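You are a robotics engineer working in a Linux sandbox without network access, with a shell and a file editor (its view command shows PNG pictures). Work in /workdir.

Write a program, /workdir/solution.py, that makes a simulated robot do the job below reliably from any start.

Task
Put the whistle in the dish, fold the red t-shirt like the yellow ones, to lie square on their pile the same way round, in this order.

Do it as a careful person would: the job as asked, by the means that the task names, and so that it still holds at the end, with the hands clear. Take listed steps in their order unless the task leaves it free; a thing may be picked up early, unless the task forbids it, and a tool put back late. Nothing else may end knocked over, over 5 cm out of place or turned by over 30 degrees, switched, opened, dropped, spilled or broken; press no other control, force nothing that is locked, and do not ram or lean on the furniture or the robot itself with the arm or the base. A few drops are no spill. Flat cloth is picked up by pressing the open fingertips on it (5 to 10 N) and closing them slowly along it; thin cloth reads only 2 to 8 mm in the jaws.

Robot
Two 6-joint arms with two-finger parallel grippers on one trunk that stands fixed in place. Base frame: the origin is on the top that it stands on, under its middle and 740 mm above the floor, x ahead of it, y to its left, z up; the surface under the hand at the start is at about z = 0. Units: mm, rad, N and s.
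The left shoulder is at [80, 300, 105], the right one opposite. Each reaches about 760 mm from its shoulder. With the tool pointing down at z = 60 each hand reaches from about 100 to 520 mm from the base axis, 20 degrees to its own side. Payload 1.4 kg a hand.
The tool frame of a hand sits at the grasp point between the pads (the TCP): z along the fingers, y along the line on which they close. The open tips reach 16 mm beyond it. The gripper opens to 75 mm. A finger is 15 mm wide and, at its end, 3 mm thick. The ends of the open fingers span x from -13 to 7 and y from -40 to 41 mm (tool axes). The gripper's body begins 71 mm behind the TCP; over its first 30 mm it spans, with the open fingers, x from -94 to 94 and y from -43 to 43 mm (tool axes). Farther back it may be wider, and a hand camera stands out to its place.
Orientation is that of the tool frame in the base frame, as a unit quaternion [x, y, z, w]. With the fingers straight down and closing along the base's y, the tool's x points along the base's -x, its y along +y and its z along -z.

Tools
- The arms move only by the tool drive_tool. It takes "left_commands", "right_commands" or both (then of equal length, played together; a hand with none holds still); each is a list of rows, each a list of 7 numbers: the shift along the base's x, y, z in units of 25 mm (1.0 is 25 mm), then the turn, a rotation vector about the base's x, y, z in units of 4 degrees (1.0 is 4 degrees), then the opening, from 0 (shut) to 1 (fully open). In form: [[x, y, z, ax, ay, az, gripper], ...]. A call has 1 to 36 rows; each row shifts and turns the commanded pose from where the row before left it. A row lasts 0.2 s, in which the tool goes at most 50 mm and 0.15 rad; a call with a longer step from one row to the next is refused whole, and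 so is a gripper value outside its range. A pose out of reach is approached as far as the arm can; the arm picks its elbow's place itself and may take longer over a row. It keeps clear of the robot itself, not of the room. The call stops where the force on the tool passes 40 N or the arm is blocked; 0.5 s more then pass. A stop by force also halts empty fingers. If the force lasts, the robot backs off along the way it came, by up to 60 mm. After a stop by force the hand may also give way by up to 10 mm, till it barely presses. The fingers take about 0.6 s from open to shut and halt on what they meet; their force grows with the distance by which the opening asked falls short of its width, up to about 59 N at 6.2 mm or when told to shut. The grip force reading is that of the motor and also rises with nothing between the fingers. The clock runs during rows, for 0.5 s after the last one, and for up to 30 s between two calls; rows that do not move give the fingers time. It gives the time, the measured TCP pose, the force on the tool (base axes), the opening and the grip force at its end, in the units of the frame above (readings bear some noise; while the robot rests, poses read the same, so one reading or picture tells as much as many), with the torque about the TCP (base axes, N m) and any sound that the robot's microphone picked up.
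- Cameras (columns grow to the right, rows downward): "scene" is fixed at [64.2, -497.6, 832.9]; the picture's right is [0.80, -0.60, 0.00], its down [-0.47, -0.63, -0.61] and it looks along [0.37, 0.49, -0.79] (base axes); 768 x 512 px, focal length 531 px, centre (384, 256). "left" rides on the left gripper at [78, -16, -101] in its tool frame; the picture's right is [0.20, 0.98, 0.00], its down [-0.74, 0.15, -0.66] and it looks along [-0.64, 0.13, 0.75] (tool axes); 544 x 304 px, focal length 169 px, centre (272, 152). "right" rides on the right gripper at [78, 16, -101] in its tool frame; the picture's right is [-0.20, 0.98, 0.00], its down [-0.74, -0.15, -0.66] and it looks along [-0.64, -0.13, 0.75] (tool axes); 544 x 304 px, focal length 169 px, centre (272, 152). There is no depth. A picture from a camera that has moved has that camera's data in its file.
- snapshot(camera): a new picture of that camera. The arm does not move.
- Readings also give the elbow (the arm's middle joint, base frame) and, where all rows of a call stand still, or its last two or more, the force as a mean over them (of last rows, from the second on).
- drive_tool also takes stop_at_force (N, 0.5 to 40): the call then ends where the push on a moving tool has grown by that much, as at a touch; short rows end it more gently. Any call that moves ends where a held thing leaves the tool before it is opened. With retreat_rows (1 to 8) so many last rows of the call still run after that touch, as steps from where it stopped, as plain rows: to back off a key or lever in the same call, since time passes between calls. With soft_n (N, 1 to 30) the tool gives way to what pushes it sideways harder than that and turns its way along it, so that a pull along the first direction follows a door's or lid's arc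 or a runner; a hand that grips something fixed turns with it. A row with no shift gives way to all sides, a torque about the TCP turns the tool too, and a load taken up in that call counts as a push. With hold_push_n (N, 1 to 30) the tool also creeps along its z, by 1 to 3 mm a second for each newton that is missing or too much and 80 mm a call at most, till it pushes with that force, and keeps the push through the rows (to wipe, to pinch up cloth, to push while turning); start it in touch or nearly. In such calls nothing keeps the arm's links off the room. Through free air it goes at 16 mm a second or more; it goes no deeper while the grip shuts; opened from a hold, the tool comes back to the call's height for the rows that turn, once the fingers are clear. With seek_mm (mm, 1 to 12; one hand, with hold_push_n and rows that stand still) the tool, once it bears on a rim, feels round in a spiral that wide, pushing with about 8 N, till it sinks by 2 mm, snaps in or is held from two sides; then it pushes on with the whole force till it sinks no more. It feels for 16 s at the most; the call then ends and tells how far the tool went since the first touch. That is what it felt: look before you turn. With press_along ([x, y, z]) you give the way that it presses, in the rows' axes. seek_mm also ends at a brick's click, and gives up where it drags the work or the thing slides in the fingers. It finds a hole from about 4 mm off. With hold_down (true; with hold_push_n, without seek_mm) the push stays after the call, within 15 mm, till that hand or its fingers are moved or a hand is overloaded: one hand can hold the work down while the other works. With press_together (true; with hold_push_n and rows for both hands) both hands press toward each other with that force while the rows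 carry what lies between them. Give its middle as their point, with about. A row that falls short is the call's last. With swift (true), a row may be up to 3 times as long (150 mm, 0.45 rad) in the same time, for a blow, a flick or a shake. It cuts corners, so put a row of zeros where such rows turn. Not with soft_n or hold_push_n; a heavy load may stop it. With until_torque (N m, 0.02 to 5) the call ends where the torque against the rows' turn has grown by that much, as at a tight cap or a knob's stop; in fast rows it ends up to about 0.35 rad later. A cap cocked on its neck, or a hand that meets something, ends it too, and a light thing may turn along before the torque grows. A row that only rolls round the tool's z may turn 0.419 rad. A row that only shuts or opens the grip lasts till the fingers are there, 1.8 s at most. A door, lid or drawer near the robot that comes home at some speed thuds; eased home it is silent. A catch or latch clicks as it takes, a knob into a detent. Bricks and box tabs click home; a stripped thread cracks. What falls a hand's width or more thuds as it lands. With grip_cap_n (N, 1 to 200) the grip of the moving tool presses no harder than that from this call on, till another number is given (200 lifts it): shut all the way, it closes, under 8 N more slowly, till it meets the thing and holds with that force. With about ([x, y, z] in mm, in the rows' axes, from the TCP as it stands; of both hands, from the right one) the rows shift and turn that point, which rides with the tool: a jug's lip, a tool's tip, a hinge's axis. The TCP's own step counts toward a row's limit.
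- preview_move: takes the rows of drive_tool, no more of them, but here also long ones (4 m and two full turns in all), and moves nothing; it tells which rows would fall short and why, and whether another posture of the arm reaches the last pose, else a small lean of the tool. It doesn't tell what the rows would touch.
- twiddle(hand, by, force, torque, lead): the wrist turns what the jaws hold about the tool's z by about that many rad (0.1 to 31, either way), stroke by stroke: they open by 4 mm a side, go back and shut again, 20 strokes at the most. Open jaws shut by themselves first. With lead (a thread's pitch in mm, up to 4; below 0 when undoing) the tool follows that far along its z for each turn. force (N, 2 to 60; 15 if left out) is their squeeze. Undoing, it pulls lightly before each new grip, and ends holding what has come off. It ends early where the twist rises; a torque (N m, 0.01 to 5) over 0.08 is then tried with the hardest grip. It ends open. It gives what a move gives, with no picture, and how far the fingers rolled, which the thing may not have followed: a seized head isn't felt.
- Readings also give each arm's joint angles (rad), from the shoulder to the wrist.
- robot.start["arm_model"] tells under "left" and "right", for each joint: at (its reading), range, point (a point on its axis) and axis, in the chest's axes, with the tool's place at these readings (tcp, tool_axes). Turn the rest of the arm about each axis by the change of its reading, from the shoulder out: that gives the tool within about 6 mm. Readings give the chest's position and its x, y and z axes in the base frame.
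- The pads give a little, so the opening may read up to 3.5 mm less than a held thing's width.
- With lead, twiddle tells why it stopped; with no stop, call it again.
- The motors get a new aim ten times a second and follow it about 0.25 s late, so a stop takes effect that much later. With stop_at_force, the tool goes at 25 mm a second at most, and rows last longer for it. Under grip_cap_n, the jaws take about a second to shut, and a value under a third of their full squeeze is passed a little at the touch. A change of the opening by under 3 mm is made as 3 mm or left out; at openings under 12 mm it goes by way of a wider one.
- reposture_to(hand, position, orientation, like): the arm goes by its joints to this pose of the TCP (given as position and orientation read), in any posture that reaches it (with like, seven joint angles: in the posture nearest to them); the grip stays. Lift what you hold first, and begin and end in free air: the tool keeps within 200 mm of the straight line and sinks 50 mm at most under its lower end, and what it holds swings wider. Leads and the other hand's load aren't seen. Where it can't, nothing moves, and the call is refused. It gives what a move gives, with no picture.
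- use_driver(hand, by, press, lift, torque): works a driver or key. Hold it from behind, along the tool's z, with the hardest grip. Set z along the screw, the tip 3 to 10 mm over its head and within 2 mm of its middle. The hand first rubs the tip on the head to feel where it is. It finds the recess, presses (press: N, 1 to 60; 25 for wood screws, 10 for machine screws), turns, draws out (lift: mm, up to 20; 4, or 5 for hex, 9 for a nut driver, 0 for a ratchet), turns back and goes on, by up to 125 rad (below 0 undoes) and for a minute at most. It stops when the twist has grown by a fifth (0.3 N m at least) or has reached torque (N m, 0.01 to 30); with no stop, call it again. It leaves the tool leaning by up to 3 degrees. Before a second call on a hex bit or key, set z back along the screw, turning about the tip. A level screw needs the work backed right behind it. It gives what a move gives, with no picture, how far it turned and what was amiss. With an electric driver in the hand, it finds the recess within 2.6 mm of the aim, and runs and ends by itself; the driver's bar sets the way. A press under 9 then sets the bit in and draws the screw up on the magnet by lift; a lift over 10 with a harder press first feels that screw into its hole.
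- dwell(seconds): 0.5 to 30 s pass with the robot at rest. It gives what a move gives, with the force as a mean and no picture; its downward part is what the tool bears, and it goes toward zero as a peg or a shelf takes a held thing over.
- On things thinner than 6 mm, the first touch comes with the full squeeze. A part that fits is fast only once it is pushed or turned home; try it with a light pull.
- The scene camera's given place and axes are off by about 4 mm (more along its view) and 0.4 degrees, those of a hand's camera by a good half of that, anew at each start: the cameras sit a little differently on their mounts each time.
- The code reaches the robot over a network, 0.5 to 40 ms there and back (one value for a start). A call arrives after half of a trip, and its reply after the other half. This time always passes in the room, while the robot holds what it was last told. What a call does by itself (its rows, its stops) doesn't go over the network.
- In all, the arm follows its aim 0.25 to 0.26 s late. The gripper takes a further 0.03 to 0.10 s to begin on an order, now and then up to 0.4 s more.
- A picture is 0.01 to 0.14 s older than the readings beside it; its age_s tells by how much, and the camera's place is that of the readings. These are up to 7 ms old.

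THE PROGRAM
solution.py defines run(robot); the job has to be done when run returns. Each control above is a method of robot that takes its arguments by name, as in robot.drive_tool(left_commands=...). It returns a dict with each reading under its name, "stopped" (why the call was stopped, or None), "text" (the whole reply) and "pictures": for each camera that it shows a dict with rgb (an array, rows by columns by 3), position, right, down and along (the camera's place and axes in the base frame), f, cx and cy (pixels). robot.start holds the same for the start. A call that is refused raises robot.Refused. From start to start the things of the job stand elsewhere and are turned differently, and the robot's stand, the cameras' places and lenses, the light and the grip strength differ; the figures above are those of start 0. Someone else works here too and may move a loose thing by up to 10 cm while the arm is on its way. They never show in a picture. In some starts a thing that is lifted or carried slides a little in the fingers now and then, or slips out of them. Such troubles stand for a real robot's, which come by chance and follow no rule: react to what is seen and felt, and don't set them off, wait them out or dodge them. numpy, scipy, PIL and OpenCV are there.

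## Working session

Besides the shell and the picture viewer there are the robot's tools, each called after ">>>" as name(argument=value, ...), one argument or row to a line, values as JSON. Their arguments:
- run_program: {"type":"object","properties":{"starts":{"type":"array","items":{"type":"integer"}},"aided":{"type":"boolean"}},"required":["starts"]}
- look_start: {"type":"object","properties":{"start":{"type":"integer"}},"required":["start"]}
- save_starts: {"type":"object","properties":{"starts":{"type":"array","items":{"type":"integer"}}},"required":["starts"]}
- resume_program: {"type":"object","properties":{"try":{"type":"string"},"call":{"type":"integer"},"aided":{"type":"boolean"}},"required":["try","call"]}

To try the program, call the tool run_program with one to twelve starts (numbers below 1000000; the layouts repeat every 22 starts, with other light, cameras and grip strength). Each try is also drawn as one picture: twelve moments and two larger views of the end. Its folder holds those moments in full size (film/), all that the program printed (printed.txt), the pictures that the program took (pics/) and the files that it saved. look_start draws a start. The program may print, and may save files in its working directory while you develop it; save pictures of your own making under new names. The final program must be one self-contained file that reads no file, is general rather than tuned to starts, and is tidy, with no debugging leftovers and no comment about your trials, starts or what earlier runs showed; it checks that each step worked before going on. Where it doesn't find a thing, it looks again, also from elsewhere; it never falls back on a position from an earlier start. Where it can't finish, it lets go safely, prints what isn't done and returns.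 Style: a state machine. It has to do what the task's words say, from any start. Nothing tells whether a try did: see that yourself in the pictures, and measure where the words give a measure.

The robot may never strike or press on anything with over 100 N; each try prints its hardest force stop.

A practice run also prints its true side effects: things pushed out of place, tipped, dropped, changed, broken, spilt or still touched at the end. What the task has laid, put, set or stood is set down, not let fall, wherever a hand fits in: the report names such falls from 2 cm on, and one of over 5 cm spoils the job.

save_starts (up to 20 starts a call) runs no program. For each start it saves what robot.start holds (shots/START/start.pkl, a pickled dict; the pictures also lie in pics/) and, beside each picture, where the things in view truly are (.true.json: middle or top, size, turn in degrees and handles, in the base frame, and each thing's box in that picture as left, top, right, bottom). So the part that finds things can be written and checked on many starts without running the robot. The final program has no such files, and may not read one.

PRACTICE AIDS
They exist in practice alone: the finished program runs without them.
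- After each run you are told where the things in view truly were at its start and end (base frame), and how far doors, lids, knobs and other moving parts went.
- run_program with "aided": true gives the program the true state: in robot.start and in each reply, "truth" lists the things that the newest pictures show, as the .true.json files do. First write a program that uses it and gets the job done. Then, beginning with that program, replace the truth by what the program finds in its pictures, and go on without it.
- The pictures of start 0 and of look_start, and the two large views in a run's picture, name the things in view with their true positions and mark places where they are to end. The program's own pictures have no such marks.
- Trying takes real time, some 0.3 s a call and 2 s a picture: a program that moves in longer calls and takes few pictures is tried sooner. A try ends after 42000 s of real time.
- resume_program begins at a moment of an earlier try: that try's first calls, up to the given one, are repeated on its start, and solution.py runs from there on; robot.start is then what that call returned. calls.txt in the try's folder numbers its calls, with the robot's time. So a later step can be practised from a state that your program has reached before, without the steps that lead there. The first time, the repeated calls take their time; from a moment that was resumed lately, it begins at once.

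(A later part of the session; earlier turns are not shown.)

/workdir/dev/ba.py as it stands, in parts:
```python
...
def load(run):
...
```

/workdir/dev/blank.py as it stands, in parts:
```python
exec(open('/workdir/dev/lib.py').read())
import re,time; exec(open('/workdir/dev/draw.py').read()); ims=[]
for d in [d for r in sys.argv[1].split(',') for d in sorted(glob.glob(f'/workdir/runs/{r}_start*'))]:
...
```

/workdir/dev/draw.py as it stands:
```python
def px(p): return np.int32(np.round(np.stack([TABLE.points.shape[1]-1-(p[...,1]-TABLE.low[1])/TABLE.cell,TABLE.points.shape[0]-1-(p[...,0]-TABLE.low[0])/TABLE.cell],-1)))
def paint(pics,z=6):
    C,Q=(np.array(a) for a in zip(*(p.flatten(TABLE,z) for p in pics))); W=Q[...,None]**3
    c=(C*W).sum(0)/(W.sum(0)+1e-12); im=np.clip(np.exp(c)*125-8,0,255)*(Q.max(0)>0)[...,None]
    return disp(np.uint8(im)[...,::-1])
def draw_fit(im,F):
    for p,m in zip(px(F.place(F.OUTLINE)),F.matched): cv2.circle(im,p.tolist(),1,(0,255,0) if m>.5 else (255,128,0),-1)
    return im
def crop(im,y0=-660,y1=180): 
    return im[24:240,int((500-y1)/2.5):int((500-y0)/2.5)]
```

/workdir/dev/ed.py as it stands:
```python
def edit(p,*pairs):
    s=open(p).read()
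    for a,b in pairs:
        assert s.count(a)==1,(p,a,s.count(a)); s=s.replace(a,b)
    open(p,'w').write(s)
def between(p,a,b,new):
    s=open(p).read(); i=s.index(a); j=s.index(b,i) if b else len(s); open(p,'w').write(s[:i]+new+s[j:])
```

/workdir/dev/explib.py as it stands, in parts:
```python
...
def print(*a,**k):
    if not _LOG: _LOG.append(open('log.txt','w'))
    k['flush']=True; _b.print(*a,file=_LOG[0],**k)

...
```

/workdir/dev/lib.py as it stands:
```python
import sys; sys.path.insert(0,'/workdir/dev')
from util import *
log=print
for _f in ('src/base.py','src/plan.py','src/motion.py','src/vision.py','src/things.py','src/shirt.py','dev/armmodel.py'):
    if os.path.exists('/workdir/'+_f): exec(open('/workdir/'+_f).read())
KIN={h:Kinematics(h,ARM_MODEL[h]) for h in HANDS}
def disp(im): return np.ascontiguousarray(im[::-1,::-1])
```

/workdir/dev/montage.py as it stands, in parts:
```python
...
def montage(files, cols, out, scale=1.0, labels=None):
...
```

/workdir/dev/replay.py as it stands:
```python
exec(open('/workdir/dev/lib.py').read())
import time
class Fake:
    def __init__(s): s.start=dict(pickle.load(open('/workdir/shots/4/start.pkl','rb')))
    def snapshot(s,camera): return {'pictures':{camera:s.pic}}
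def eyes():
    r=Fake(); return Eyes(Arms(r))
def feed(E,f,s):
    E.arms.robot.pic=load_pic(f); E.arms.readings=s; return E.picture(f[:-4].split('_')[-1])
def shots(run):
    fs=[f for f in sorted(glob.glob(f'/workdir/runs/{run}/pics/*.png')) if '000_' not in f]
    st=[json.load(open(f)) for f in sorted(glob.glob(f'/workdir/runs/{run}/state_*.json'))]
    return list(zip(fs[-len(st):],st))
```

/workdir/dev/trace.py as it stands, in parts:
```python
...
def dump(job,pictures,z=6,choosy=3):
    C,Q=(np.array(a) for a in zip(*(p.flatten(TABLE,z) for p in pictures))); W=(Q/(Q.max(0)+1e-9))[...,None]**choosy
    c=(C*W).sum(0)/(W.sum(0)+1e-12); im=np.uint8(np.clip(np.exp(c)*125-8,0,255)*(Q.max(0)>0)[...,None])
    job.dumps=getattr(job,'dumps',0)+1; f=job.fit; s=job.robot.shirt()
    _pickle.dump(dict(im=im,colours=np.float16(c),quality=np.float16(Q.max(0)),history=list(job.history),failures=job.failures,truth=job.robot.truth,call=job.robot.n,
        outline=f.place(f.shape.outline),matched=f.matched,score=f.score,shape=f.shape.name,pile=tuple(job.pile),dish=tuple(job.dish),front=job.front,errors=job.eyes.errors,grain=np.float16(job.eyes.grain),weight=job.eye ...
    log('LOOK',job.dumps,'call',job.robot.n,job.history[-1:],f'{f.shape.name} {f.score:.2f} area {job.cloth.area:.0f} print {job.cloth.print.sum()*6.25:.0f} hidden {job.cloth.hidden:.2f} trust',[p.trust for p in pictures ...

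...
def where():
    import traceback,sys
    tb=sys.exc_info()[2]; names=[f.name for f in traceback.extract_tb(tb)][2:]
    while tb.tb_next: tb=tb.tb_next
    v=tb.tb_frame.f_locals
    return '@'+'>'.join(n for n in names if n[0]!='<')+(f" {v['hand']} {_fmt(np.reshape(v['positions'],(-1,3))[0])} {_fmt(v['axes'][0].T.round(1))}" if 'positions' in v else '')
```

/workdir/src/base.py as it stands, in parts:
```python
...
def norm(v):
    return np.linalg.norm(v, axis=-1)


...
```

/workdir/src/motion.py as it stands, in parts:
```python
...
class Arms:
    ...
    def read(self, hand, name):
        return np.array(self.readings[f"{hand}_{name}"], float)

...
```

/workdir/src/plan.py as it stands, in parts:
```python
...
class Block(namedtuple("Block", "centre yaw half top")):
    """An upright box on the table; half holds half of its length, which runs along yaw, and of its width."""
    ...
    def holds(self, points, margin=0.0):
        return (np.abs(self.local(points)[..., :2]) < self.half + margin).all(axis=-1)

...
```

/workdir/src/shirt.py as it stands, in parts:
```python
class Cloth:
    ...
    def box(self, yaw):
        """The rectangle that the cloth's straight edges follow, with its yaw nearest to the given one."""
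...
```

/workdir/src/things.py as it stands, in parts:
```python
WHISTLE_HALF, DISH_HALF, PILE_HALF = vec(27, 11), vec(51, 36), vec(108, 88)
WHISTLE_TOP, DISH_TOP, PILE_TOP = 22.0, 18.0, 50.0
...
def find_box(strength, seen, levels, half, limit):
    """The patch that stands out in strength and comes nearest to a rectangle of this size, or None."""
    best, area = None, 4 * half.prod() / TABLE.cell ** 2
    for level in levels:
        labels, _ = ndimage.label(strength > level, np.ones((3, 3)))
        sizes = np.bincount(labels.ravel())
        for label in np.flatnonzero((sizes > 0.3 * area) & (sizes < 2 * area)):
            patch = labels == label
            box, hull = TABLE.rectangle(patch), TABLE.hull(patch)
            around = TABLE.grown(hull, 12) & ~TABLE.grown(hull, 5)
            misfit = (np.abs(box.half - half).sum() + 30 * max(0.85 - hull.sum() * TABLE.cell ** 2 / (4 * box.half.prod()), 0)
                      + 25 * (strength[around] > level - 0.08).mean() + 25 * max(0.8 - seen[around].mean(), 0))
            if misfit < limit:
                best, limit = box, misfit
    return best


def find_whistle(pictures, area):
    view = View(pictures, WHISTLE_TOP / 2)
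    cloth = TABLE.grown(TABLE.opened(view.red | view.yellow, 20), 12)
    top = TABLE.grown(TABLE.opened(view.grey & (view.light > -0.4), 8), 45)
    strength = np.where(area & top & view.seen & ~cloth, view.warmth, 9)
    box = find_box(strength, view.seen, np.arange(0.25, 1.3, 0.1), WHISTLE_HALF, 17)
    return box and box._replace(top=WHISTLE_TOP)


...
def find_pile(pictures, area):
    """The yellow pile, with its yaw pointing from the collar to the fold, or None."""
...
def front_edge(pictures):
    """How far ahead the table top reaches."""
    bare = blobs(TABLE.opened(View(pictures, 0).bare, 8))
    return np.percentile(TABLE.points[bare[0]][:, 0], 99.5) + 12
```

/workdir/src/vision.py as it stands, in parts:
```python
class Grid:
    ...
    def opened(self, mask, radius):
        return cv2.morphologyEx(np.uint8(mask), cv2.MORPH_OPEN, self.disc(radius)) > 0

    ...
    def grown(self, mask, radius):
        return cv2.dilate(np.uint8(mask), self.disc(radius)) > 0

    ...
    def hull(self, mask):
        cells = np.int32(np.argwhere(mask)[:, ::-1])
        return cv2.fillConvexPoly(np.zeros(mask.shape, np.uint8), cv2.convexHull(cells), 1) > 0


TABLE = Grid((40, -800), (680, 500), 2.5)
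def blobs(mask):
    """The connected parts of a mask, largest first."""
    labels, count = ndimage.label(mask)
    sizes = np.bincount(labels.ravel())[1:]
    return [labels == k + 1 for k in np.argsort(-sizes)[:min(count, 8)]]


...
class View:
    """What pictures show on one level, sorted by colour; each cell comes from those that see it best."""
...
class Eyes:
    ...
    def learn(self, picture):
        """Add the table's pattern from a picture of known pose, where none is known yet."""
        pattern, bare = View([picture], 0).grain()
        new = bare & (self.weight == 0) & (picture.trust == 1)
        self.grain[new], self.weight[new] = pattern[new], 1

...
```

View /workdir/dev/m0.png

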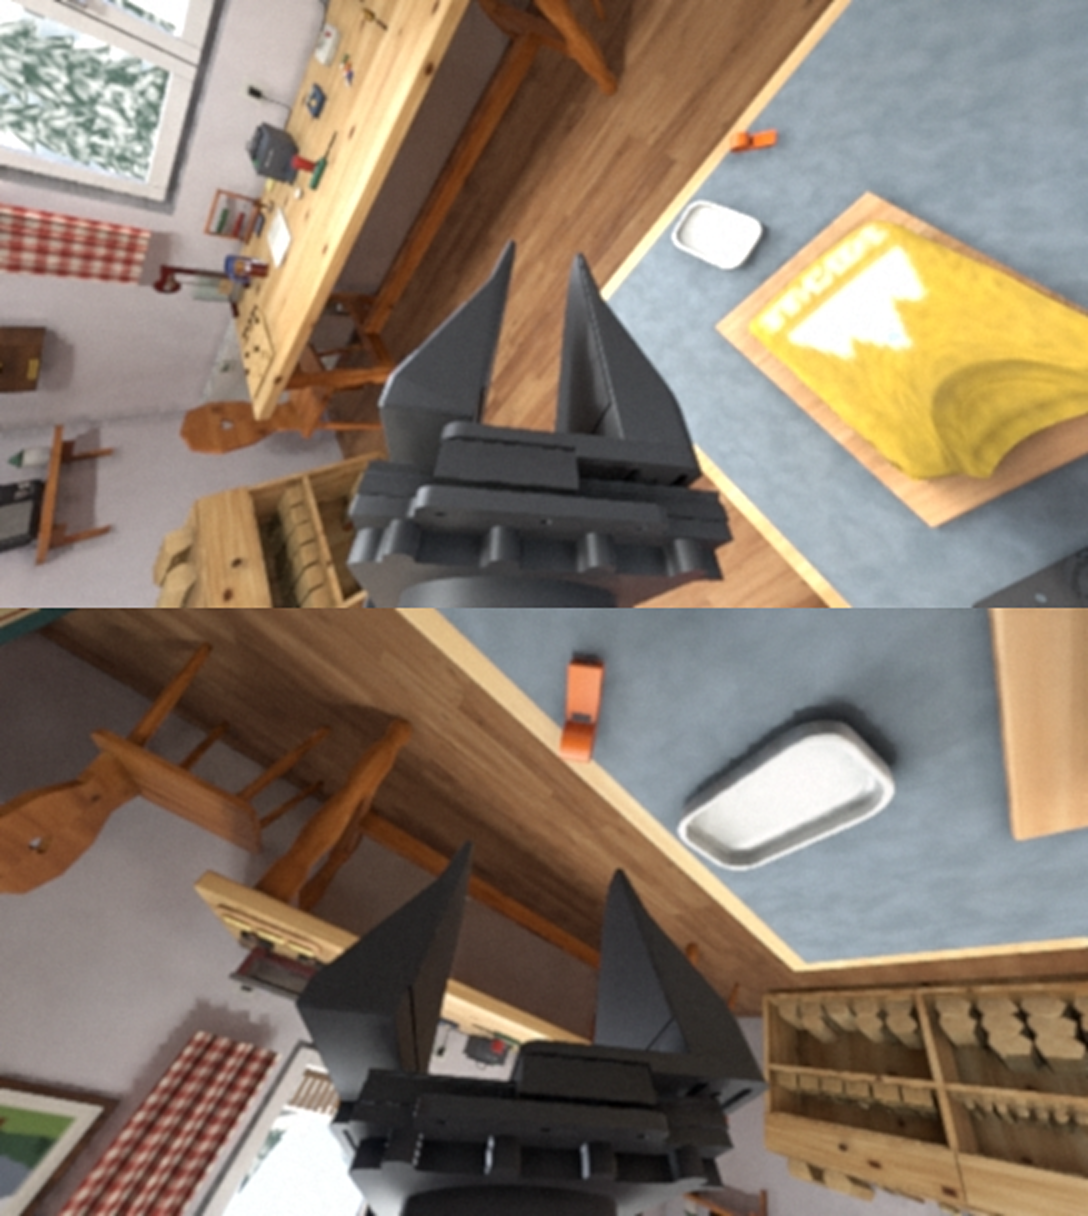

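```bash
cd /workdir; cat > /tmp/w1.py <<'E'
exec(open('/workdir/dev/replay.py').read())
import re
def fw(pictures,area,outside,levels):
    view = View(pictures, WHISTLE_TOP / 2)
    cloth = TABLE.grown(TABLE.opened(view.red | view.yellow, 20), 12)
    top = TABLE.grown(TABLE.opened(view.grey & (view.light > -0.4), 8), 45)
    strength = np.where(area & top & view.seen & ~cloth, view.warmth, outside)
    if not outside: strength=strength*(view.light>-0.25)
    return find_box(strength, view.seen, levels, WHISTLE_HALF, 17 if outside else 12),view
f=lambda b: b and f'<{b.centre[0]:.0f},{b.centre[1]:.0f} {np.degrees(b.yaw):.0f}d {2*b.half[0]:.0f}x{2*b.half[1]:.0f}>'
for d in sorted(glob.glob('/workdir/runs/06[12]_start*')):
    run=d.split('/')[-1]
    fs=[x for x in sorted(glob.glob(d+'/pics/*.png')) if '000_' not in x]
    if not fs: continue
    st=[json.load(open(x)) for x in sorted(glob.glob(d+'/state_*.json'))[:16]]
    E=eyes(); P=[]
    for k in range(15 if '286' in run else 11):
        P.append(feed(E,fs[k],st[k]))
        if k<10: E.learn(P[-1])
    front=front_edge(P[1:7]); tab=TABLE.points[...,0]<front-12; pile=find_pile(P[1:7],tab)
    area=tab&~pile.holds(TABLE.points,16)&(norm(TABLE.points-KIN['left'].base)<700)
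    for ks in [(1,2,3),(7,8,9),(8,9),(10,)]+([(11,12,13),(14,)] if '286' in run else []):
        w=[t for t in st[ks[-1]]['truth'] if 'whistle' in t['name']] or [t for t in st[ks[0]]['truth'] if 'whistle' in t['name']]
        if not w: continue
        w=np.array(w[0]['centre'])*(1,1,0); pics=[P[k] for k in ks]
        a,v=fw(pics,area,9,np.arange(.25,1.3,.1)); b,_=fw(pics,area,0,np.arange(.75,1.3,.1)); c,_=fw(pics,area&(norm(TABLE.points-w)>55),0,np.arange(.75,1.3,.1))
        m=a.holds(TABLE.points,-4) if a else None
        print(run,ks,w[:2],f(a),f(b),'FALSE '+f(c) if c else '',a and (np.median(v.warmth[m]).round(2),np.median(v.light[m]).round(2)),flush=True)
E
python3 /tmp/w1.py
```

```text
061_start274 (1, 2, 3) [526.  52.] <512,65 -90d 48x22> <514,65 -90d 48x20>  (np.float64(1.04), np.float64(-0.0))
061_start274 (7, 8, 9) [526.  52.] <512,64 -90d 55x28> <514,66 84d 45x19>  (np.float64(0.96), np.float64(-0.03))
061_start274 (8, 9) [526.  52.] <512,64 -90d 55x28> <514,65 84d 48x19>  (np.float64(0.99), np.float64(-0.02))
061_start274 (10,) [526.  52.] <513,62 -82d 51x22> <514,62 -82d 51x22>  (np.float64(1.38), np.float64(-0.13))
061_start275 (1, 2, 3) [512. 131.] <512,126 69d 54x27> None  (np.float64(0.8), np.float64(-0.2))
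061_start275 (7, 8, 9) [512. 131.] <513,125 76d 53x27> None  (np.float64(0.98), np.float64(0.03))
061_start275 (8, 9) [512. 131.] <514,125 83d 54x28> <513,126 73d 50x23>  (np.float64(1.06), np.float64(0.08))
061_start275 (10,) [512. 131.] <512,125 83d 54x22> <329,332 0d 35x22> FALSE <329,332 0d 35x22> (np.float64(1.69), np.float64(-0.44))
061_start276 (1, 2, 3) [523. 129.] <520,133 -72d 54x27> <346,334 0d 45x15> FALSE <346,334 0d 45x15> (np.float64(1.05), np.float64(-0.08))
061_start276 (7, 8, 9) [523. 129.] <519,132 -72d 53x25> None  (np.float64(1.13), np.float64(-0.01))
061_start276 (8, 9) [523. 129.] <520,133 -68d 53x26> <519,133 -73d 50x22>  (np.float64(1.2), np.float64(0.01))
061_start276 (10,) [523. 129.] <520,133 -69d 53x25> <521,131 -72d 44x21>  (np.float64(1.71), np.float64(-0.18))
061_start277 (1, 2, 3) [522. 154.] <521,161 65d 56x19> <330,310 0d 62x12> FALSE <330,310 0d 62x12> (np.float64(1.01), np.float64(-0.24))
061_start277 (7, 8, 9) [522. 154.] <520,160 58d 52x26> None  (np.float64(1.16), np.float64(-0.05))
061_start277 (8, 9) [522. 154.] <521,160 60d 52x26> None  (np.float64(1.16), np.float64(-0.04))
061_start277 (10,) [522. 154.] <524,160 63d 54x23> <521,154 63d 39x20>  (np.float64(1.44), np.float64(-0.09))
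061_start278 (1, 2, 3) [481. 145.] <471,147 -60d 54x19> None  (np.float64(1.51), np.float64(-0.11))
061_start278 (7, 8, 9) [481. 145.] <471,146 -63d 54x23> <472,146 -62d 54x21>  (np.float64(1.42), np.float64(-0.04))
061_start278 (8, 9) [481. 145.] <470,147 -63d 51x23> <471,147 -66d 51x21>  (np.float64(1.34), np.float64(-0.01))
061_start278 (10,) [481. 145.] <472,147 -63d 52x23> <473,146 -63d 48x22>  (np.float64(1.76), np.float64(-0.18))
061_start279 (1, 2, 3) [513. 160.] None None  None
061_start279 (7, 8, 9) [513. 160.] <517,169 -72d 50x22> <517,169 -73d 50x21>  (np.float64(1.28), np.float64(-0.02))
061_start279 (8, 9) [513. 160.] <517,169 -72d 50x22> <517,169 -73d 50x21>  (np.float64(1.28), np.float64(-0.02))
061_start279 (10,) [513. 160.] <518,170 -69d 53x25> <518,170 -72d 51x22>  (np.float64(1.58), np.float64(-0.09))
061_start280 (1, 2, 3) [514. 116.] <60,486 0d 42x25> <500,116 73d 41x19>  (np.float64(0.6), np.float64(0.01))
061_start280 (7, 8, 9) [514. 116.] <499,121 73d 54x29> None  (np.float64(0.92), np.float64(-0.0))
061_start280 (8, 9) [514. 116.] <499,121 73d 54x29> None  (np.float64(0.92), np.float64(-0.0))
061_start280 (10,) [514. 116.] <528,100 80d 56x22> None  (np.float64(1.63), np.float64(-0.49))
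061_start281 (1, 2, 3) [532. 151.] <540,145 -90d 58x28> None  (np.float64(1.21), np.float64(-0.38))
061_start281 (7, 8, 9) [532. 151.] <538,148 75d 53x30> None  (np.float64(1.0), np.float64(-0.07))
061_start281 (8, 9) [532. 151.] <535,149 63d 52x26> None  (np.float64(1.04), np.float64(-0.05))
061_start281 (10,) [532. 151.] <537,149 69d 56x22> None  (np.float64(0.99), np.float64(-0.22))
061_start282 (1, 2, 3) [518. 153.] <516,155 -86d 58x29> None  (np.float64(0.78), np.float64(-0.19))
061_start282 (7, 8, 9) [518. 153.] <519,156 -66d 51x23> <520,156 -66d 50x21>  (np.float64(1.37), np.float64(-0.05))
061_start282 (8, 9) [518. 153.] <519,156 -66d 51x23> <520,156 -66d 50x21>  (np.float64(1.37), np.float64(-0.05))
061_start282 (10,) [518. 153.] <521,158 -63d 53x25> None  (np.float64(1.74), np.float64(-0.28))
061_start283 (1, 2, 3) [505. 189.] <502,193 -84d 60x24> None  (np.float64(0.76), np.float64(-0.09))
061_start283 (7, 8, 9) [505. 189.] <503,196 -79d 55x24> None  (np.float64(0.88), np.float64(-0.02))
061_start283 (8, 9) [505. 189.] <503,197 -80d 54x26> None  (np.float64(0.92), np.float64(-0.08))
061_start283 (10,) [505. 189.] <503,196 -72d 54x22> None  (np.float64(1.43), np.float64(-0.33))
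061_start284 (1, 2, 3) [525. 163.] <525,164 -63d 55x29> None  (np.float64(1.53), np.float64(-0.07))
061_start284 (7, 8, 9) [525. 163.] <525,164 -63d 55x29> None  (np.float64(1.44), np.float64(-0.04))
061_start284 (8, 9) [525. 163.] <521,165 -72d 51x23> <521,165 -75d 49x22>  (np.float64(1.22), np.float64(0.12))
061_start284 (10,) [525. 163.] <522,168 -68d 54x25> <523,166 -69d 48x22>  (np.float64(1.68), np.float64(-0.21))
061_start285 (1, 2, 3) [483. 165.] <486,191 -90d 55x20> <371,428 0d 55x22> FALSE <371,428 0d 55x22> (np.float64(1.2), np.float64(-0.11))
061_start285 (7, 8, 9) [483. 165.] <487,192 -86d 53x22> None  (np.float64(1.39), np.float64(-0.04))
061_start285 (8, 9) [483. 165.] <488,192 -90d 52x22> <488,192 -90d 52x22>  (np.float64(1.5), np.float64(-0.03))
061_start285 (10,) [483. 165.] <488,191 -83d 54x21> None  (np.float64(1.55), np.float64(-0.14))
062_start286 (1, 2, 3) [472. 152.] <473,156 67d 51x20> None  (np.float64(1.12), np.float64(-0.07))
062_start286 (7, 8, 9) [472. 152.] <472,158 63d 54x23> None  (np.float64(1.14), np.float64(-0.01))
062_start286 (8, 9) [472. 152.] <473,157 63d 54x26> <473,157 60d 51x23>  (np.float64(1.14), np.float64(0.02))
062_start286 (10,) [472. 152.] <471,156 67d 56x22> None  (np.float64(1.42), np.float64(-0.44))
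062_start286 (11, 12, 13) [551. 127.] None None  None
062_start286 (14,) [551. 127.] None None  None
062_start287 (1, 2, 3) [507. 156.] <504,145 -63d 57x30> <546,488 0d 45x22> FALSE <546,488 0d 45x22> (np.float64(0.76), np.float64(0.03))
062_start287 (7, 8, 9) [507. 156.] <503,147 -63d 53x28> <546,488 0d 45x22> FALSE <546,488 0d 45x22> (np.float64(0.95), np.float64(-0.04))
062_start287 (8, 9) [507. 156.] <504,148 -59d 53x25> <503,148 -63d 47x19>  (np.float64(1.03), np.float64(-0.12))
062_start287 (10,) [507. 156.] <503,149 -61d 52x24> None  (np.float64(1.54), np.float64(-0.33))
062_start288 (1, 2, 3) [513. 158.] <518,172 82d 53x24> <518,171 82d 49x21>  (np.float64(1.37), np.float64(0.07))
062_start288 (7, 8, 9) [513. 158.] <518,171 81d 52x22> <518,171 81d 51x21>  (np.float64(1.28), np.float64(0.06))
062_start288 (8, 9) [513. 158.] <516,170 79d 49x23> <515,164 72d 37x21>  (np.float64(1.09), np.float64(0.03))
062_start288 (10,) [513. 158.] <516,169 83d 55x22> None  (np.float64(1.63), np.float64(-0.35))
062_start289 (1, 2, 3) [435.  11.] <435,21 56d 52x27> <436,21 56d 51x21>  (np.float64(1.23), np.float64(-0.11))
062_start289 (7, 8, 9) [435.  11.] <436,23 65d 53x26> None  (np.float64(0.92), np.float64(0.16))
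062_start289 (8, 9) [435.  11.] <436,23 65d 53x26> None  (np.float64(0.92), np.float64(0.16))
062_start289 (10,) [435.  11.] <436,21 63d 58x22> <310,256 0d 58x35> FALSE <310,256 0d 58x35> (np.float64(0.79), np.float64(0.1))
062_start290 (1, 2, 3) [488. 130.] <489,117 -79d 51x20> <545,481 0d 42x25> FALSE <545,481 0d 42x25> (np.float64(1.14), np.float64(-0.01))
062_start290 (7, 8, 9) [488. 130.] <488,117 -77d 52x21> None  (np.float64(1.19), np.float64(0.0))
062_start290 (8, 9) [488. 130.] <488,118 -79d 53x24> <489,118 -77d 50x22>  (np.float64(1.24), np.float64(0.04))
062_start290 (10,) [488. 130.] <489,118 -74d 51x22> <490,118 -75d 51x21>  (np.float64(1.77), np.float64(-0.15))
062_start291 (1, 2, 3) [491. 132.] <494,132 -67d 54x29> <161,235 76d 47x12> FALSE <161,235 76d 47x12> (np.float64(1.39), np.float64(-0.11))
062_start291 (7, 8, 9) [491. 132.] <494,132 -67d 54x28> None  (np.float64(1.39), np.float64(-0.1))
062_start291 (8, 9) [491. 132.] <488,132 -86d 53x24> <489,132 -85d 51x22>  (np.float64(1.34), np.float64(0.0))
062_start291 (10,) [491. 132.] <490,132 -84d 52x24> <491,133 -84d 52x22>  (np.float64(1.85), np.float64(-0.23))
062_start292 (1, 2, 3) [499. 132.] <504,139 -90d 55x25> <504,139 -90d 50x20>  (np.float64(1.35), np.float64(-0.06))
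062_start292 (7, 8, 9) [499. 132.] <503,139 84d 51x22> <504,139 -90d 50x20>  (np.float64(1.35), np.float64(-0.05))
062_start292 (8, 9) [499. 132.] <502,140 81d 50x23> <500,134 72d 37x21>  (np.float64(1.11), np.float64(-0.02))
062_start292 (10,) [499. 132.] <502,137 83d 56x21> None  (np.float64(1.32), np.float64(-0.38))
062_start293 (1, 2, 3) [497. 100.] <497,110 76d 50x23> None  (np.float64(1.09), np.float64(-0.08))
062_start293 (7, 8, 9) [497. 100.] <498,111 79d 53x25> None  (np.float64(1.36), np.float64(-0.11))
062_start293 (8, 9) [497. 100.] <498,111 79d 52x25> <499,111 76d 52x22>  (np.float64(1.39), np.float64(-0.1))
062_start293 (10,) [497. 100.] <499,108 81d 55x22> None  (np.float64(1.58), np.float64(-0.34))
062_start294 (1, 2, 3) [510. 130.] <509,125 -90d 58x30> None  (np.float64(1.04), np.float64(-0.19))
062_start294 (7, 8, 9) [510. 130.] <508,125 86d 58x26> None  (np.float64(1.01), np.float64(-0.04))
062_start294 (8, 9) [510. 130.] <505,129 74d 50x25> None  (np.float64(1.0), np.float64(0.06))
062_start294 (10,) [510. 130.] <508,131 77d 55x22> None  (np.float64(1.49), np.float64(-0.53))
062_start295 (1, 2, 3) [445.  59.] <437,57 -84d 54x21> <439,56 -80d 58x23>  (np.float64(1.3), np.float64(-0.16))
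062_start295 (7, 8, 9) [445.  59.] <439,58 -79d 55x23> <439,58 -79d 55x23>  (np.float64(1.13), np.float64(-0.0))
062_start295 (8, 9) [445.  59.] <436,59 -90d 55x25> <436,60 -90d 48x20>  (np.float64(0.92), np.float64(0.2))
062_start295 (10,) [445.  59.] <438,59 -90d 50x22> <439,52 -90d 38x20>  (np.float64(1.55), np.float64(-0.24))
062_start296 (1, 2, 3) [526.  52.] <532,60 -90d 48x22> None  (np.float64(0.99), np.float64(-0.01))
062_start296 (7, 8, 9) [526.  52.] <532,62 -90d 52x28> None  (np.float64(0.77), np.float64(0.12))
062_start296 (8, 9) [526.  52.] <532,62 -90d 52x28> None  (np.float64(0.77), np.float64(0.12))
062_start296 (10,) [526.  52.] <527,60 -83d 54x23> None  (np.float64(1.47), np.float64(-0.24))
062_start297 (1, 2, 3) [512. 131.] <519,123 -86d 53x24> None  (np.float64(1.46), np.float64(-0.18))
062_start297 (7, 8, 9) [512. 131.] <518,121 -86d 51x22> None  (np.float64(1.4), np.float64(-0.1))
062_start297 (8, 9) [512. 131.] <515,124 79d 51x24> None  (np.float64(1.27), np.float64(-0.07))
062_start297 (10,) [512. 131.] <515,119 84d 56x22> None  (np.float64(1.44), np.float64(-0.38))
```

```bash
cd /workdir; cat > /tmp/w2.py <<'E'
exec(open('/workdir/dev/replay.py').read())
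S=[]
for d in sorted(glob.glob('/workdir/runs/06[012]_start*')):
    run=d.split('/')[-1]
    fs=[x for x in sorted(glob.glob(d+'/pics/*.png')) if '000_' not in x]
    if not fs: continue
    st=[json.load(open(x)) for x in sorted(glob.glob(d+'/state_*.json'))[:16]]
    E=eyes(); P=[]
    for k in range(15 if '286' in run else 11):
        P.append(feed(E,fs[k],st[k]))
        if k<10: E.learn(P[-1])
    front=front_edge(P[1:7]); tab=TABLE.points[...,0]<front-12; pile=find_pile(P[1:7],tab)
    for ks in [(7,8,9),(8,9),(10,)]+([(11,12,13),(12,13),(14,)] if '286' in run else []):
        w=[t for t in st[ks[-1]]['truth'] if 'whistle' in t['name']] or [t for t in st[ks[0]]['truth'] if 'whistle' in t['name']]
        v=View([P[k] for k in ks],11)
        S.append(dict(run=run,ks=ks,w=np.array(w[0]['centre'])*(1,1,0),front=front,pile=tuple(pile),v={k:(np.float32(x) if getattr(x,'dtype',None)==float else x) for k,x in vars(v).items()}))
pickle.dump(S,open('/tmp/ws.pkl','wb'))
ims=[]
for s in S:
    if '286' in s['run'] or s['ks']==(8,9) and '062' in s['run']:
        im=cv2.applyColorMap(np.uint8(np.clip(s['v']['warmth'][160:240,320:520]*140,0,255)),cv2.COLORMAP_TURBO)[::-1,::-1]
        im=cv2.resize(im,None,fx=2.5,fy=2.5,interpolation=cv2.INTER_NEAREST); r=int((640-(s['front']-12)))
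        cv2.line(im,(0,r),(500,r),(255,255,255)); cv2.putText(im,s['run'][-3:]+str(s['ks']),(3,190),0,.5,(255,255,255)); ims.append(im)
exec(open('/workdir/dev/draw.py').read()); montage(ims,3,'/workdir/dev/m0.png')
E
python3 /tmp/w2.py
```

```text
(no output)
```

View /workdir/dev/m0.png

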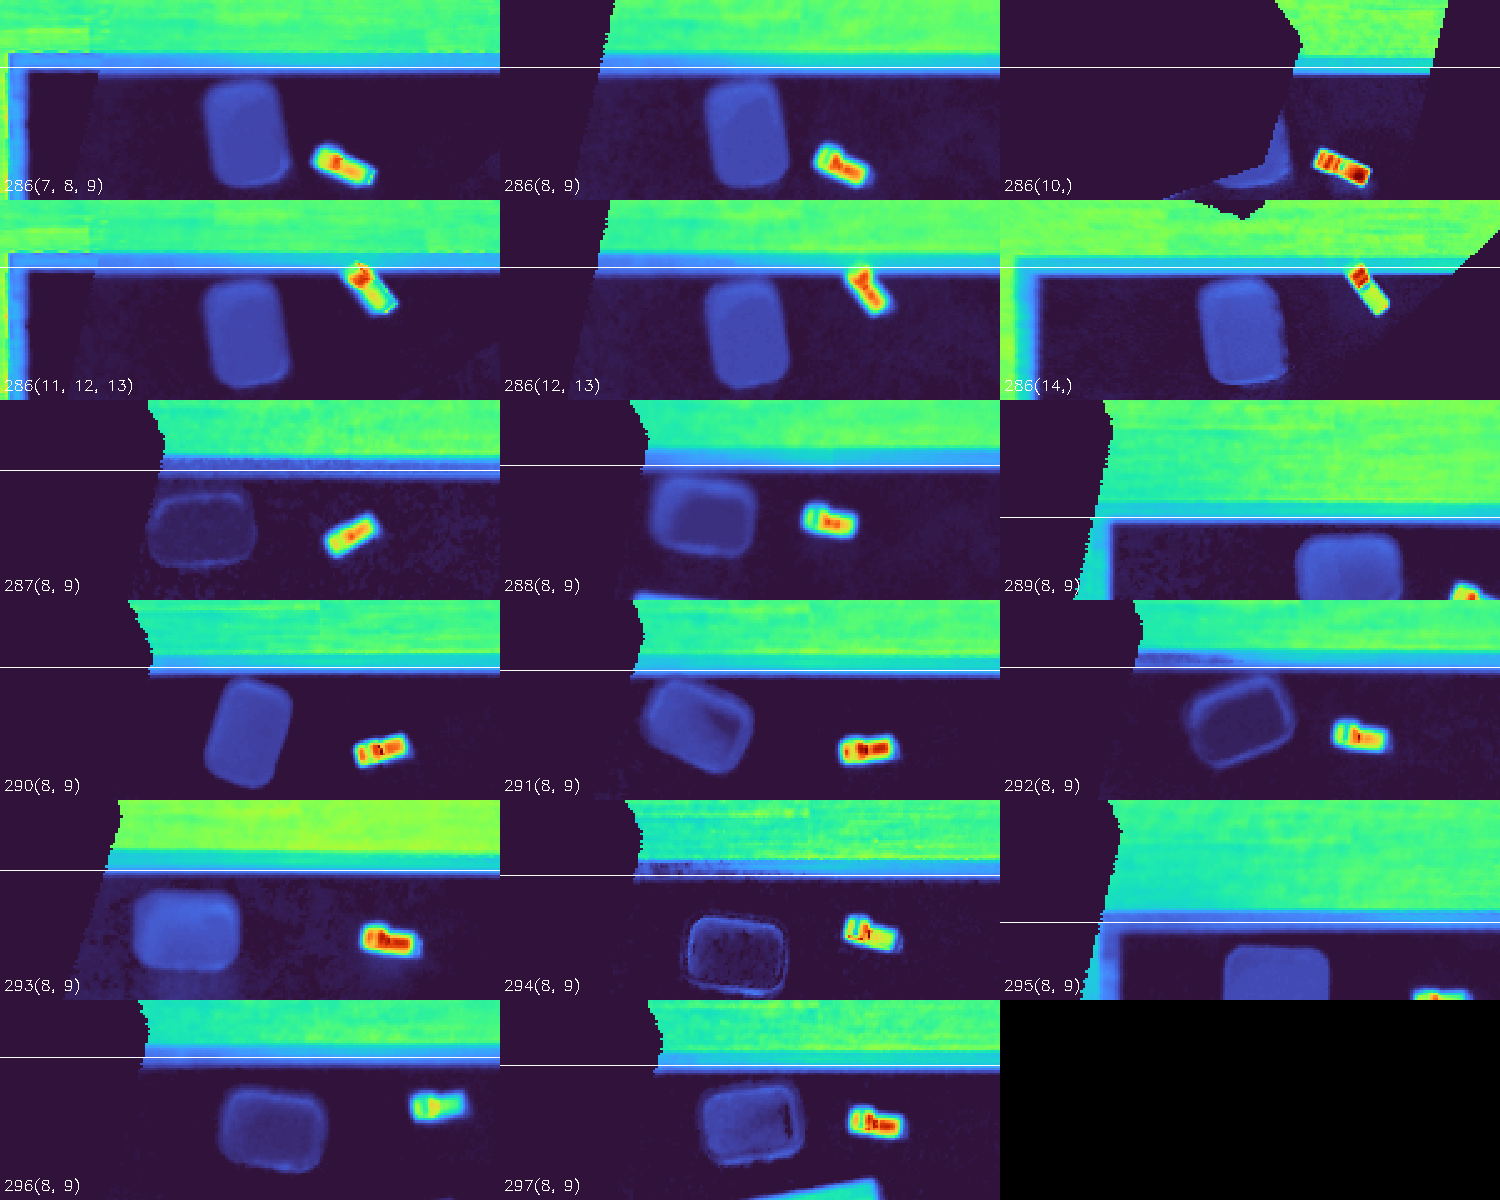

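```bash
cd /workdir; PYTHONPATH=dev python3 - <<'E'
from ed import *
edit('src/things.py',
 ("""    strength = np.where(area & top & view.seen & ~cloth, view.warmth, 9)
""","""    strength = np.where(area & top & view.seen & ~cloth, view.warmth, np.inf)
    strength[TABLE.points[..., 0] > TABLE.points[area][:, 0].max(initial=0)] = 0
"""),
 ("            if misfit < limit:","            if misfit < limit and np.isfinite(strength[patch]).all():"),
)
E
cat > /tmp/w3.py <<'E'
exec(open('/workdir/dev/lib.py').read())
import types
old={**globals()}; exec(open('/workdir/dev/old/src_062/things.py').read(),old)
f=lambda b: b and f'<{b.centre[0]:.0f},{b.centre[1]:.0f} {np.degrees(b.yaw):.0f}d {2*b.half[0]:.0f}x{2*b.half[1]:.0f}>'
n=0
for s in pickle.load(open('/tmp/ws.pkl','rb')):
    View=old['View']=lambda p,z:types.SimpleNamespace(**s['v'])
    area=(TABLE.points[...,0]<s['front']-12)&~Block(*s['pile']).holds(TABLE.points,16)&(norm(TABLE.points-KIN['left'].base)<700)
    if len(s['ks'])==1: area&=norm(TABLE.points-s['w'])<190
    a,b=old['find_whistle'](0,area),find_whistle(0,area)
    s['v']['warmth']=s['v']['warmth']*(norm(TABLE.points-s['w'])>62); c=find_whistle(0,area); n+=1
    if f(a)!=f(b) or c or not b: print(s['run'],s['ks'],s['w'],f(a),f(b),'FALSE '+f(c) if c else '')
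print(n)
E
python3 /tmp/w3.py
```

```text
060_start256 (7, 8, 9) [481. 145.   0.] <480,144 -63d 54x26> <480,144 -63d 54x26> FALSE <58,486 0d 38x25>
060_start258 (7, 8, 9) [514. 116.   0.] <516,131 77d 54x23> <516,131 77d 54x23> FALSE <211,494 0d 60x10>
061_start275 (7, 8, 9) [512. 131.   0.] <513,125 76d 53x27> <513,125 76d 53x27> FALSE <544,488 0d 60x22>
061_start278 (7, 8, 9) [481. 145.   0.] <471,146 -63d 54x23> <471,146 -63d 54x23> FALSE <74,492 0d 70x8>
061_start280 (7, 8, 9) [514. 116.   0.] <499,121 73d 54x29> <499,121 73d 54x29> FALSE <60,488 0d 42x22>
061_start280 (8, 9) [514. 116.   0.] <499,121 73d 54x29> <499,121 73d 54x29> FALSE <561,45 -90d 72x10>
062_start286 (11, 12, 13) [551. 127.   0.] None <553,128 45d 59x27> 
062_start286 (12, 13) [551. 127.   0.] <550,130 34d 39x20> <549,132 27d 49x26> 
062_start286 (14,) [551. 127.   0.] None <550,131 32d 54x22> 
062_start287 (7, 8, 9) [507. 156.   0.] <503,147 -63d 53x28> <503,147 -63d 53x28> FALSE <535,488 0d 68x22>
062_start290 (7, 8, 9) [488. 130.   0.] <488,117 -77d 52x21> <488,117 -77d 52x21> FALSE <547,484 0d 47x30>
062_start292 (7, 8, 9) [499. 132.   0.] <503,139 84d 51x22> <503,139 84d 51x22> FALSE <314,494 0d 55x10>
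062_start293 (7, 8, 9) [497. 100.   0.] <498,111 79d 53x25> <498,111 79d 53x25> FALSE <304,492 0d 60x12>
062_start297 (7, 8, 9) [512. 131.   0.] <518,121 -86d 51x22> <518,121 -86d 51x22> FALSE <320,463 4d 48x12>
111
```

```bash
cd /workdir; PYTHONPATH=dev python3 - <<'E'
from ed import *
between('src/things.py',"    top = TABLE.grown(TABLE.opened(view.grey","    box = find_box(strength, view.seen, np.arange(0.25",
"""    top = np.zeros_like(area)
    for part in blobs(TABLE.opened(view.grey & (view.light > -0.4), 8)):
        top |= TABLE.grown(TABLE.hull(part), 12) & (TABLE.points[..., 0] <= TABLE.points[area][:, 0].max(initial=0))
    strength = np.where(top, np.where(area & view.seen & ~cloth, view.warmth, np.inf), 0)
""")
edit('src/things.py',("if misfit < limit and np.isfinite(strength[patch]).all():","if misfit < limit and box.half[1] > 0.6 * half[1] and np.isfinite(strength[patch]).all():"))
E
python3 /tmp/w3.py; cat dev/wtest.py | head -50
```

```text
060_start256 (7, 8, 9) [481. 145.   0.] <480,144 -63d 54x26> <480,144 -63d 54x26> FALSE <59,476 0d 40x15>
060_start267 (7, 8, 9) [435.  11.   0.] <434,23 63d 58x26> <434,23 63d 58x26> FALSE <135,476 52d 58x16>
061_start278 (7, 8, 9) [481. 145.   0.] <471,146 -63d 54x23> <471,146 -63d 54x23> FALSE <305,483 -5d 43x16>
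061_start280 (7, 8, 9) [514. 116.   0.] <499,121 73d 54x29> <499,121 73d 54x29> FALSE <60,478 0d 42x18>
062_start286 (7, 8, 9) [472. 152.   0.] <472,158 63d 54x23> <472,158 63d 54x23> FALSE <139,491 15d 49x18>
062_start286 (11, 12, 13) [551. 127.   0.] None <553,128 45d 59x27> FALSE <134,489 14d 52x16>
062_start286 (12, 13) [551. 127.   0.] <550,130 34d 39x20> <549,132 27d 49x26> 
062_start286 (14,) [551. 127.   0.] None <550,131 32d 54x22> 
062_start291 (7, 8, 9) [491. 132.   0.] <494,132 -67d 54x28> <494,132 -67d 54x28> FALSE <314,484 0d 45x15>
062_start295 (8, 9) [445.  59.   0.] <436,59 -90d 55x25> <436,59 -90d 55x25> FALSE <150,390 3d 63x15>
111
exec(open('/workdir/dev/lib.py').read())
MARGIN=float(os.environ.get('MARGIN',40))
def pic(v):
    p=Picture.__new__(Picture); p.__dict__.update(v); p.rgb=np.float32(p.rgb); return p
bad=0
for c in pickle.load(open('/tmp/wset.pkl','rb')):
    if c['k']==1: continue
    P=[pic(v) for v in c['pics']]; v=c['pile']; pile=Block(vec(v[0],v[1],0),np.radians(v[2]),vec(v[3],v[4])/2,50); w=at_height(c['W']['centre'],0)
    if c['W']['centre'][2]>30: continue
    area=(TABLE.points[...,0]<c['front']-12)&~pile.holds(TABLE.points,MARGIN)&(norm(TABLE.points-vec(60,300,0))<700)
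    if len(P)==1: area&=norm(TABLE.points-P[0].position*(1,1,0))<260
    f=find_whistle(P,area); V=View(P,11)
    board=pile.holds(TABLE.points,24)&~pile.holds(TABLE.points,14)&V.seen&~V.yellow
    e=norm(f.centre-w) if f else np.nan
    if os.environ.get('ALL') or not e<16 or abs(wrap(f.yaw-np.radians(c['W']['yaw']),np.pi))>.25: print(c['run'][-3:],c['k'],len(P),'err %.0f'%e,f and (f.centre.round()[:2],(2*f.half).round(),round(np.degrees(wrap(f.yaw-np.radians(c['W']['yaw']),np.pi)))),'warm %.2f'%np.percentile(V.warmth[norm(TABLE.points-w)<25],85),'board',np.percentile(V.warmth[board],(50,90)).round(2) if board.any() else '')
```

```bash
cd /workdir; PYTHONPATH=dev python3 - <<'E'
from ed import *
between('src/things.py',"    top = np.zeros_like(area)","    box = find_box(strength, view.seen, np.arange(0.25",
"""    top = TABLE.grown(TABLE.opened(view.grey & (view.light > -0.4), 8), 45)
    strength = np.where(area & top & view.seen & ~cloth, view.warmth, np.inf)
    strength[TABLE.points[..., 0] > TABLE.points[area][:, 0].max(initial=0)] = 0  # it may reach onto the table's rim
""")
s=open('/tmp/w2.py').read().split("ims=[]")[0].replace("range(15 if '286' in run else 11)","range(15)").replace("+([(11,12,13),(12,13),(14,)] if '286' in run else [])","+([(11,12,13),(12,13),(14,)] if st[11]['camera']=='scene' else [(12,13,14),(13,14)] if st[12]['camera']=='scene' and st[14]['camera']=='right' else [])").replace("        v=View","        if not w: continue\n        v=View")
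open('/tmp/w2.py','w').write(s)
E
python3 /tmp/w2.py; python3 /tmp/w3.py; sed -n 1,35p src/things.py
```

```text
060_start256 (7, 8, 9) [481. 145.   0.] <480,144 -63d 54x26> <480,144 -63d 54x26> FALSE <58,486 0d 38x25>
061_start275 (7, 8, 9) [512. 131.   0.] <513,125 76d 53x27> <513,125 76d 53x27> FALSE <544,488 0d 60x22>
061_start275 (12, 13, 14) [514. 254.   0.] <516,244 -90d 55x25> <516,244 -90d 55x25> FALSE <544,488 0d 60x22>
061_start280 (7, 8, 9) [514. 116.   0.] <499,121 73d 54x29> <499,121 73d 54x29> FALSE <60,488 0d 42x22>
062_start286 (11, 12, 13) [551. 127.   0.] None <553,128 45d 59x27> 
062_start286 (12, 13) [551. 127.   0.] <550,130 34d 39x20> <549,132 27d 49x26> 
062_start286 (14,) [551. 127.   0.] None <550,131 32d 54x22> 
062_start287 (7, 8, 9) [507. 156.   0.] <503,147 -63d 53x28> <503,147 -63d 53x28> FALSE <535,488 0d 68x22>
062_start290 (7, 8, 9) [488. 130.   0.] <488,117 -77d 52x21> <488,117 -77d 52x21> FALSE <547,484 0d 47x30>
062_start290 (12, 13, 14) [507. 263.   0.] <507,249 -23d 52x24> <507,249 -23d 52x24> FALSE <548,484 0d 48x30>
062_start294 (12, 13, 14) [494. 262.   0.] <490,259 -90d 55x28> <490,259 -90d 55x28> FALSE <470,490 0d 58x18>
181


WHISTLE_HALF, DISH_HALF, PILE_HALF = vec(27, 11), vec(51, 36), vec(108, 88)
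WHISTLE_TOP, DISH_TOP, PILE_TOP = 22.0, 18.0, 50.0
FOLDED_HALF = vec(114, 94)


def find_box(strength, seen, levels, half, limit):
    """The patch that stands out in strength and comes nearest to a rectangle of this size, or None."""
    best, area = None, 4 * half.prod() / TABLE.cell ** 2
    for level in levels:
        labels, _ = ndimage.label(strength > level, np.ones((3, 3)))
        sizes = np.bincount(labels.ravel())
        for label in np.flatnonzero((sizes > 0.3 * area) & (sizes < 2 * area)):
            patch = labels == label
            box, hull = TABLE.rectangle(patch), TABLE.hull(patch)
            around = TABLE.grown(hull, 12) & ~TABLE.grown(hull, 5)
            misfit = (np.abs(box.half - half).sum() + 30 * max(0.85 - hull.sum() * TABLE.cell ** 2 / (4 * box.half.prod()), 0)
                      + 25 * (strength[around] > level - 0.08).mean() + 25 * max(0.8 - seen[around].mean(), 0))
            if misfit < limit and box.half[1] > 0.6 * half[1] and np.isfinite(strength[patch]).all():
                best, limit = box, misfit
    return best


def find_whistle(pictures, area):
    view = View(pictures, WHISTLE_TOP / 2)
    cloth = TABLE.grown(TABLE.opened(view.red | view.yellow, 20), 12)
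    top = TABLE.grown(TABLE.opened(view.grey & (view.light > -0.4), 8), 45)
    strength = np.where(area & top & view.seen & ~cloth, view.warmth, np.inf)
    strength[TABLE.points[..., 0] > TABLE.points[area][:, 0].max(initial=0)] = 0  # it may reach onto the table's rim
    box = find_box(strength, view.seen, np.arange(0.25, 1.3, 0.1), WHISTLE_HALF, 17)
    return box and box._replace(top=WHISTLE_TOP)


def find_dish(pictures, area):
```

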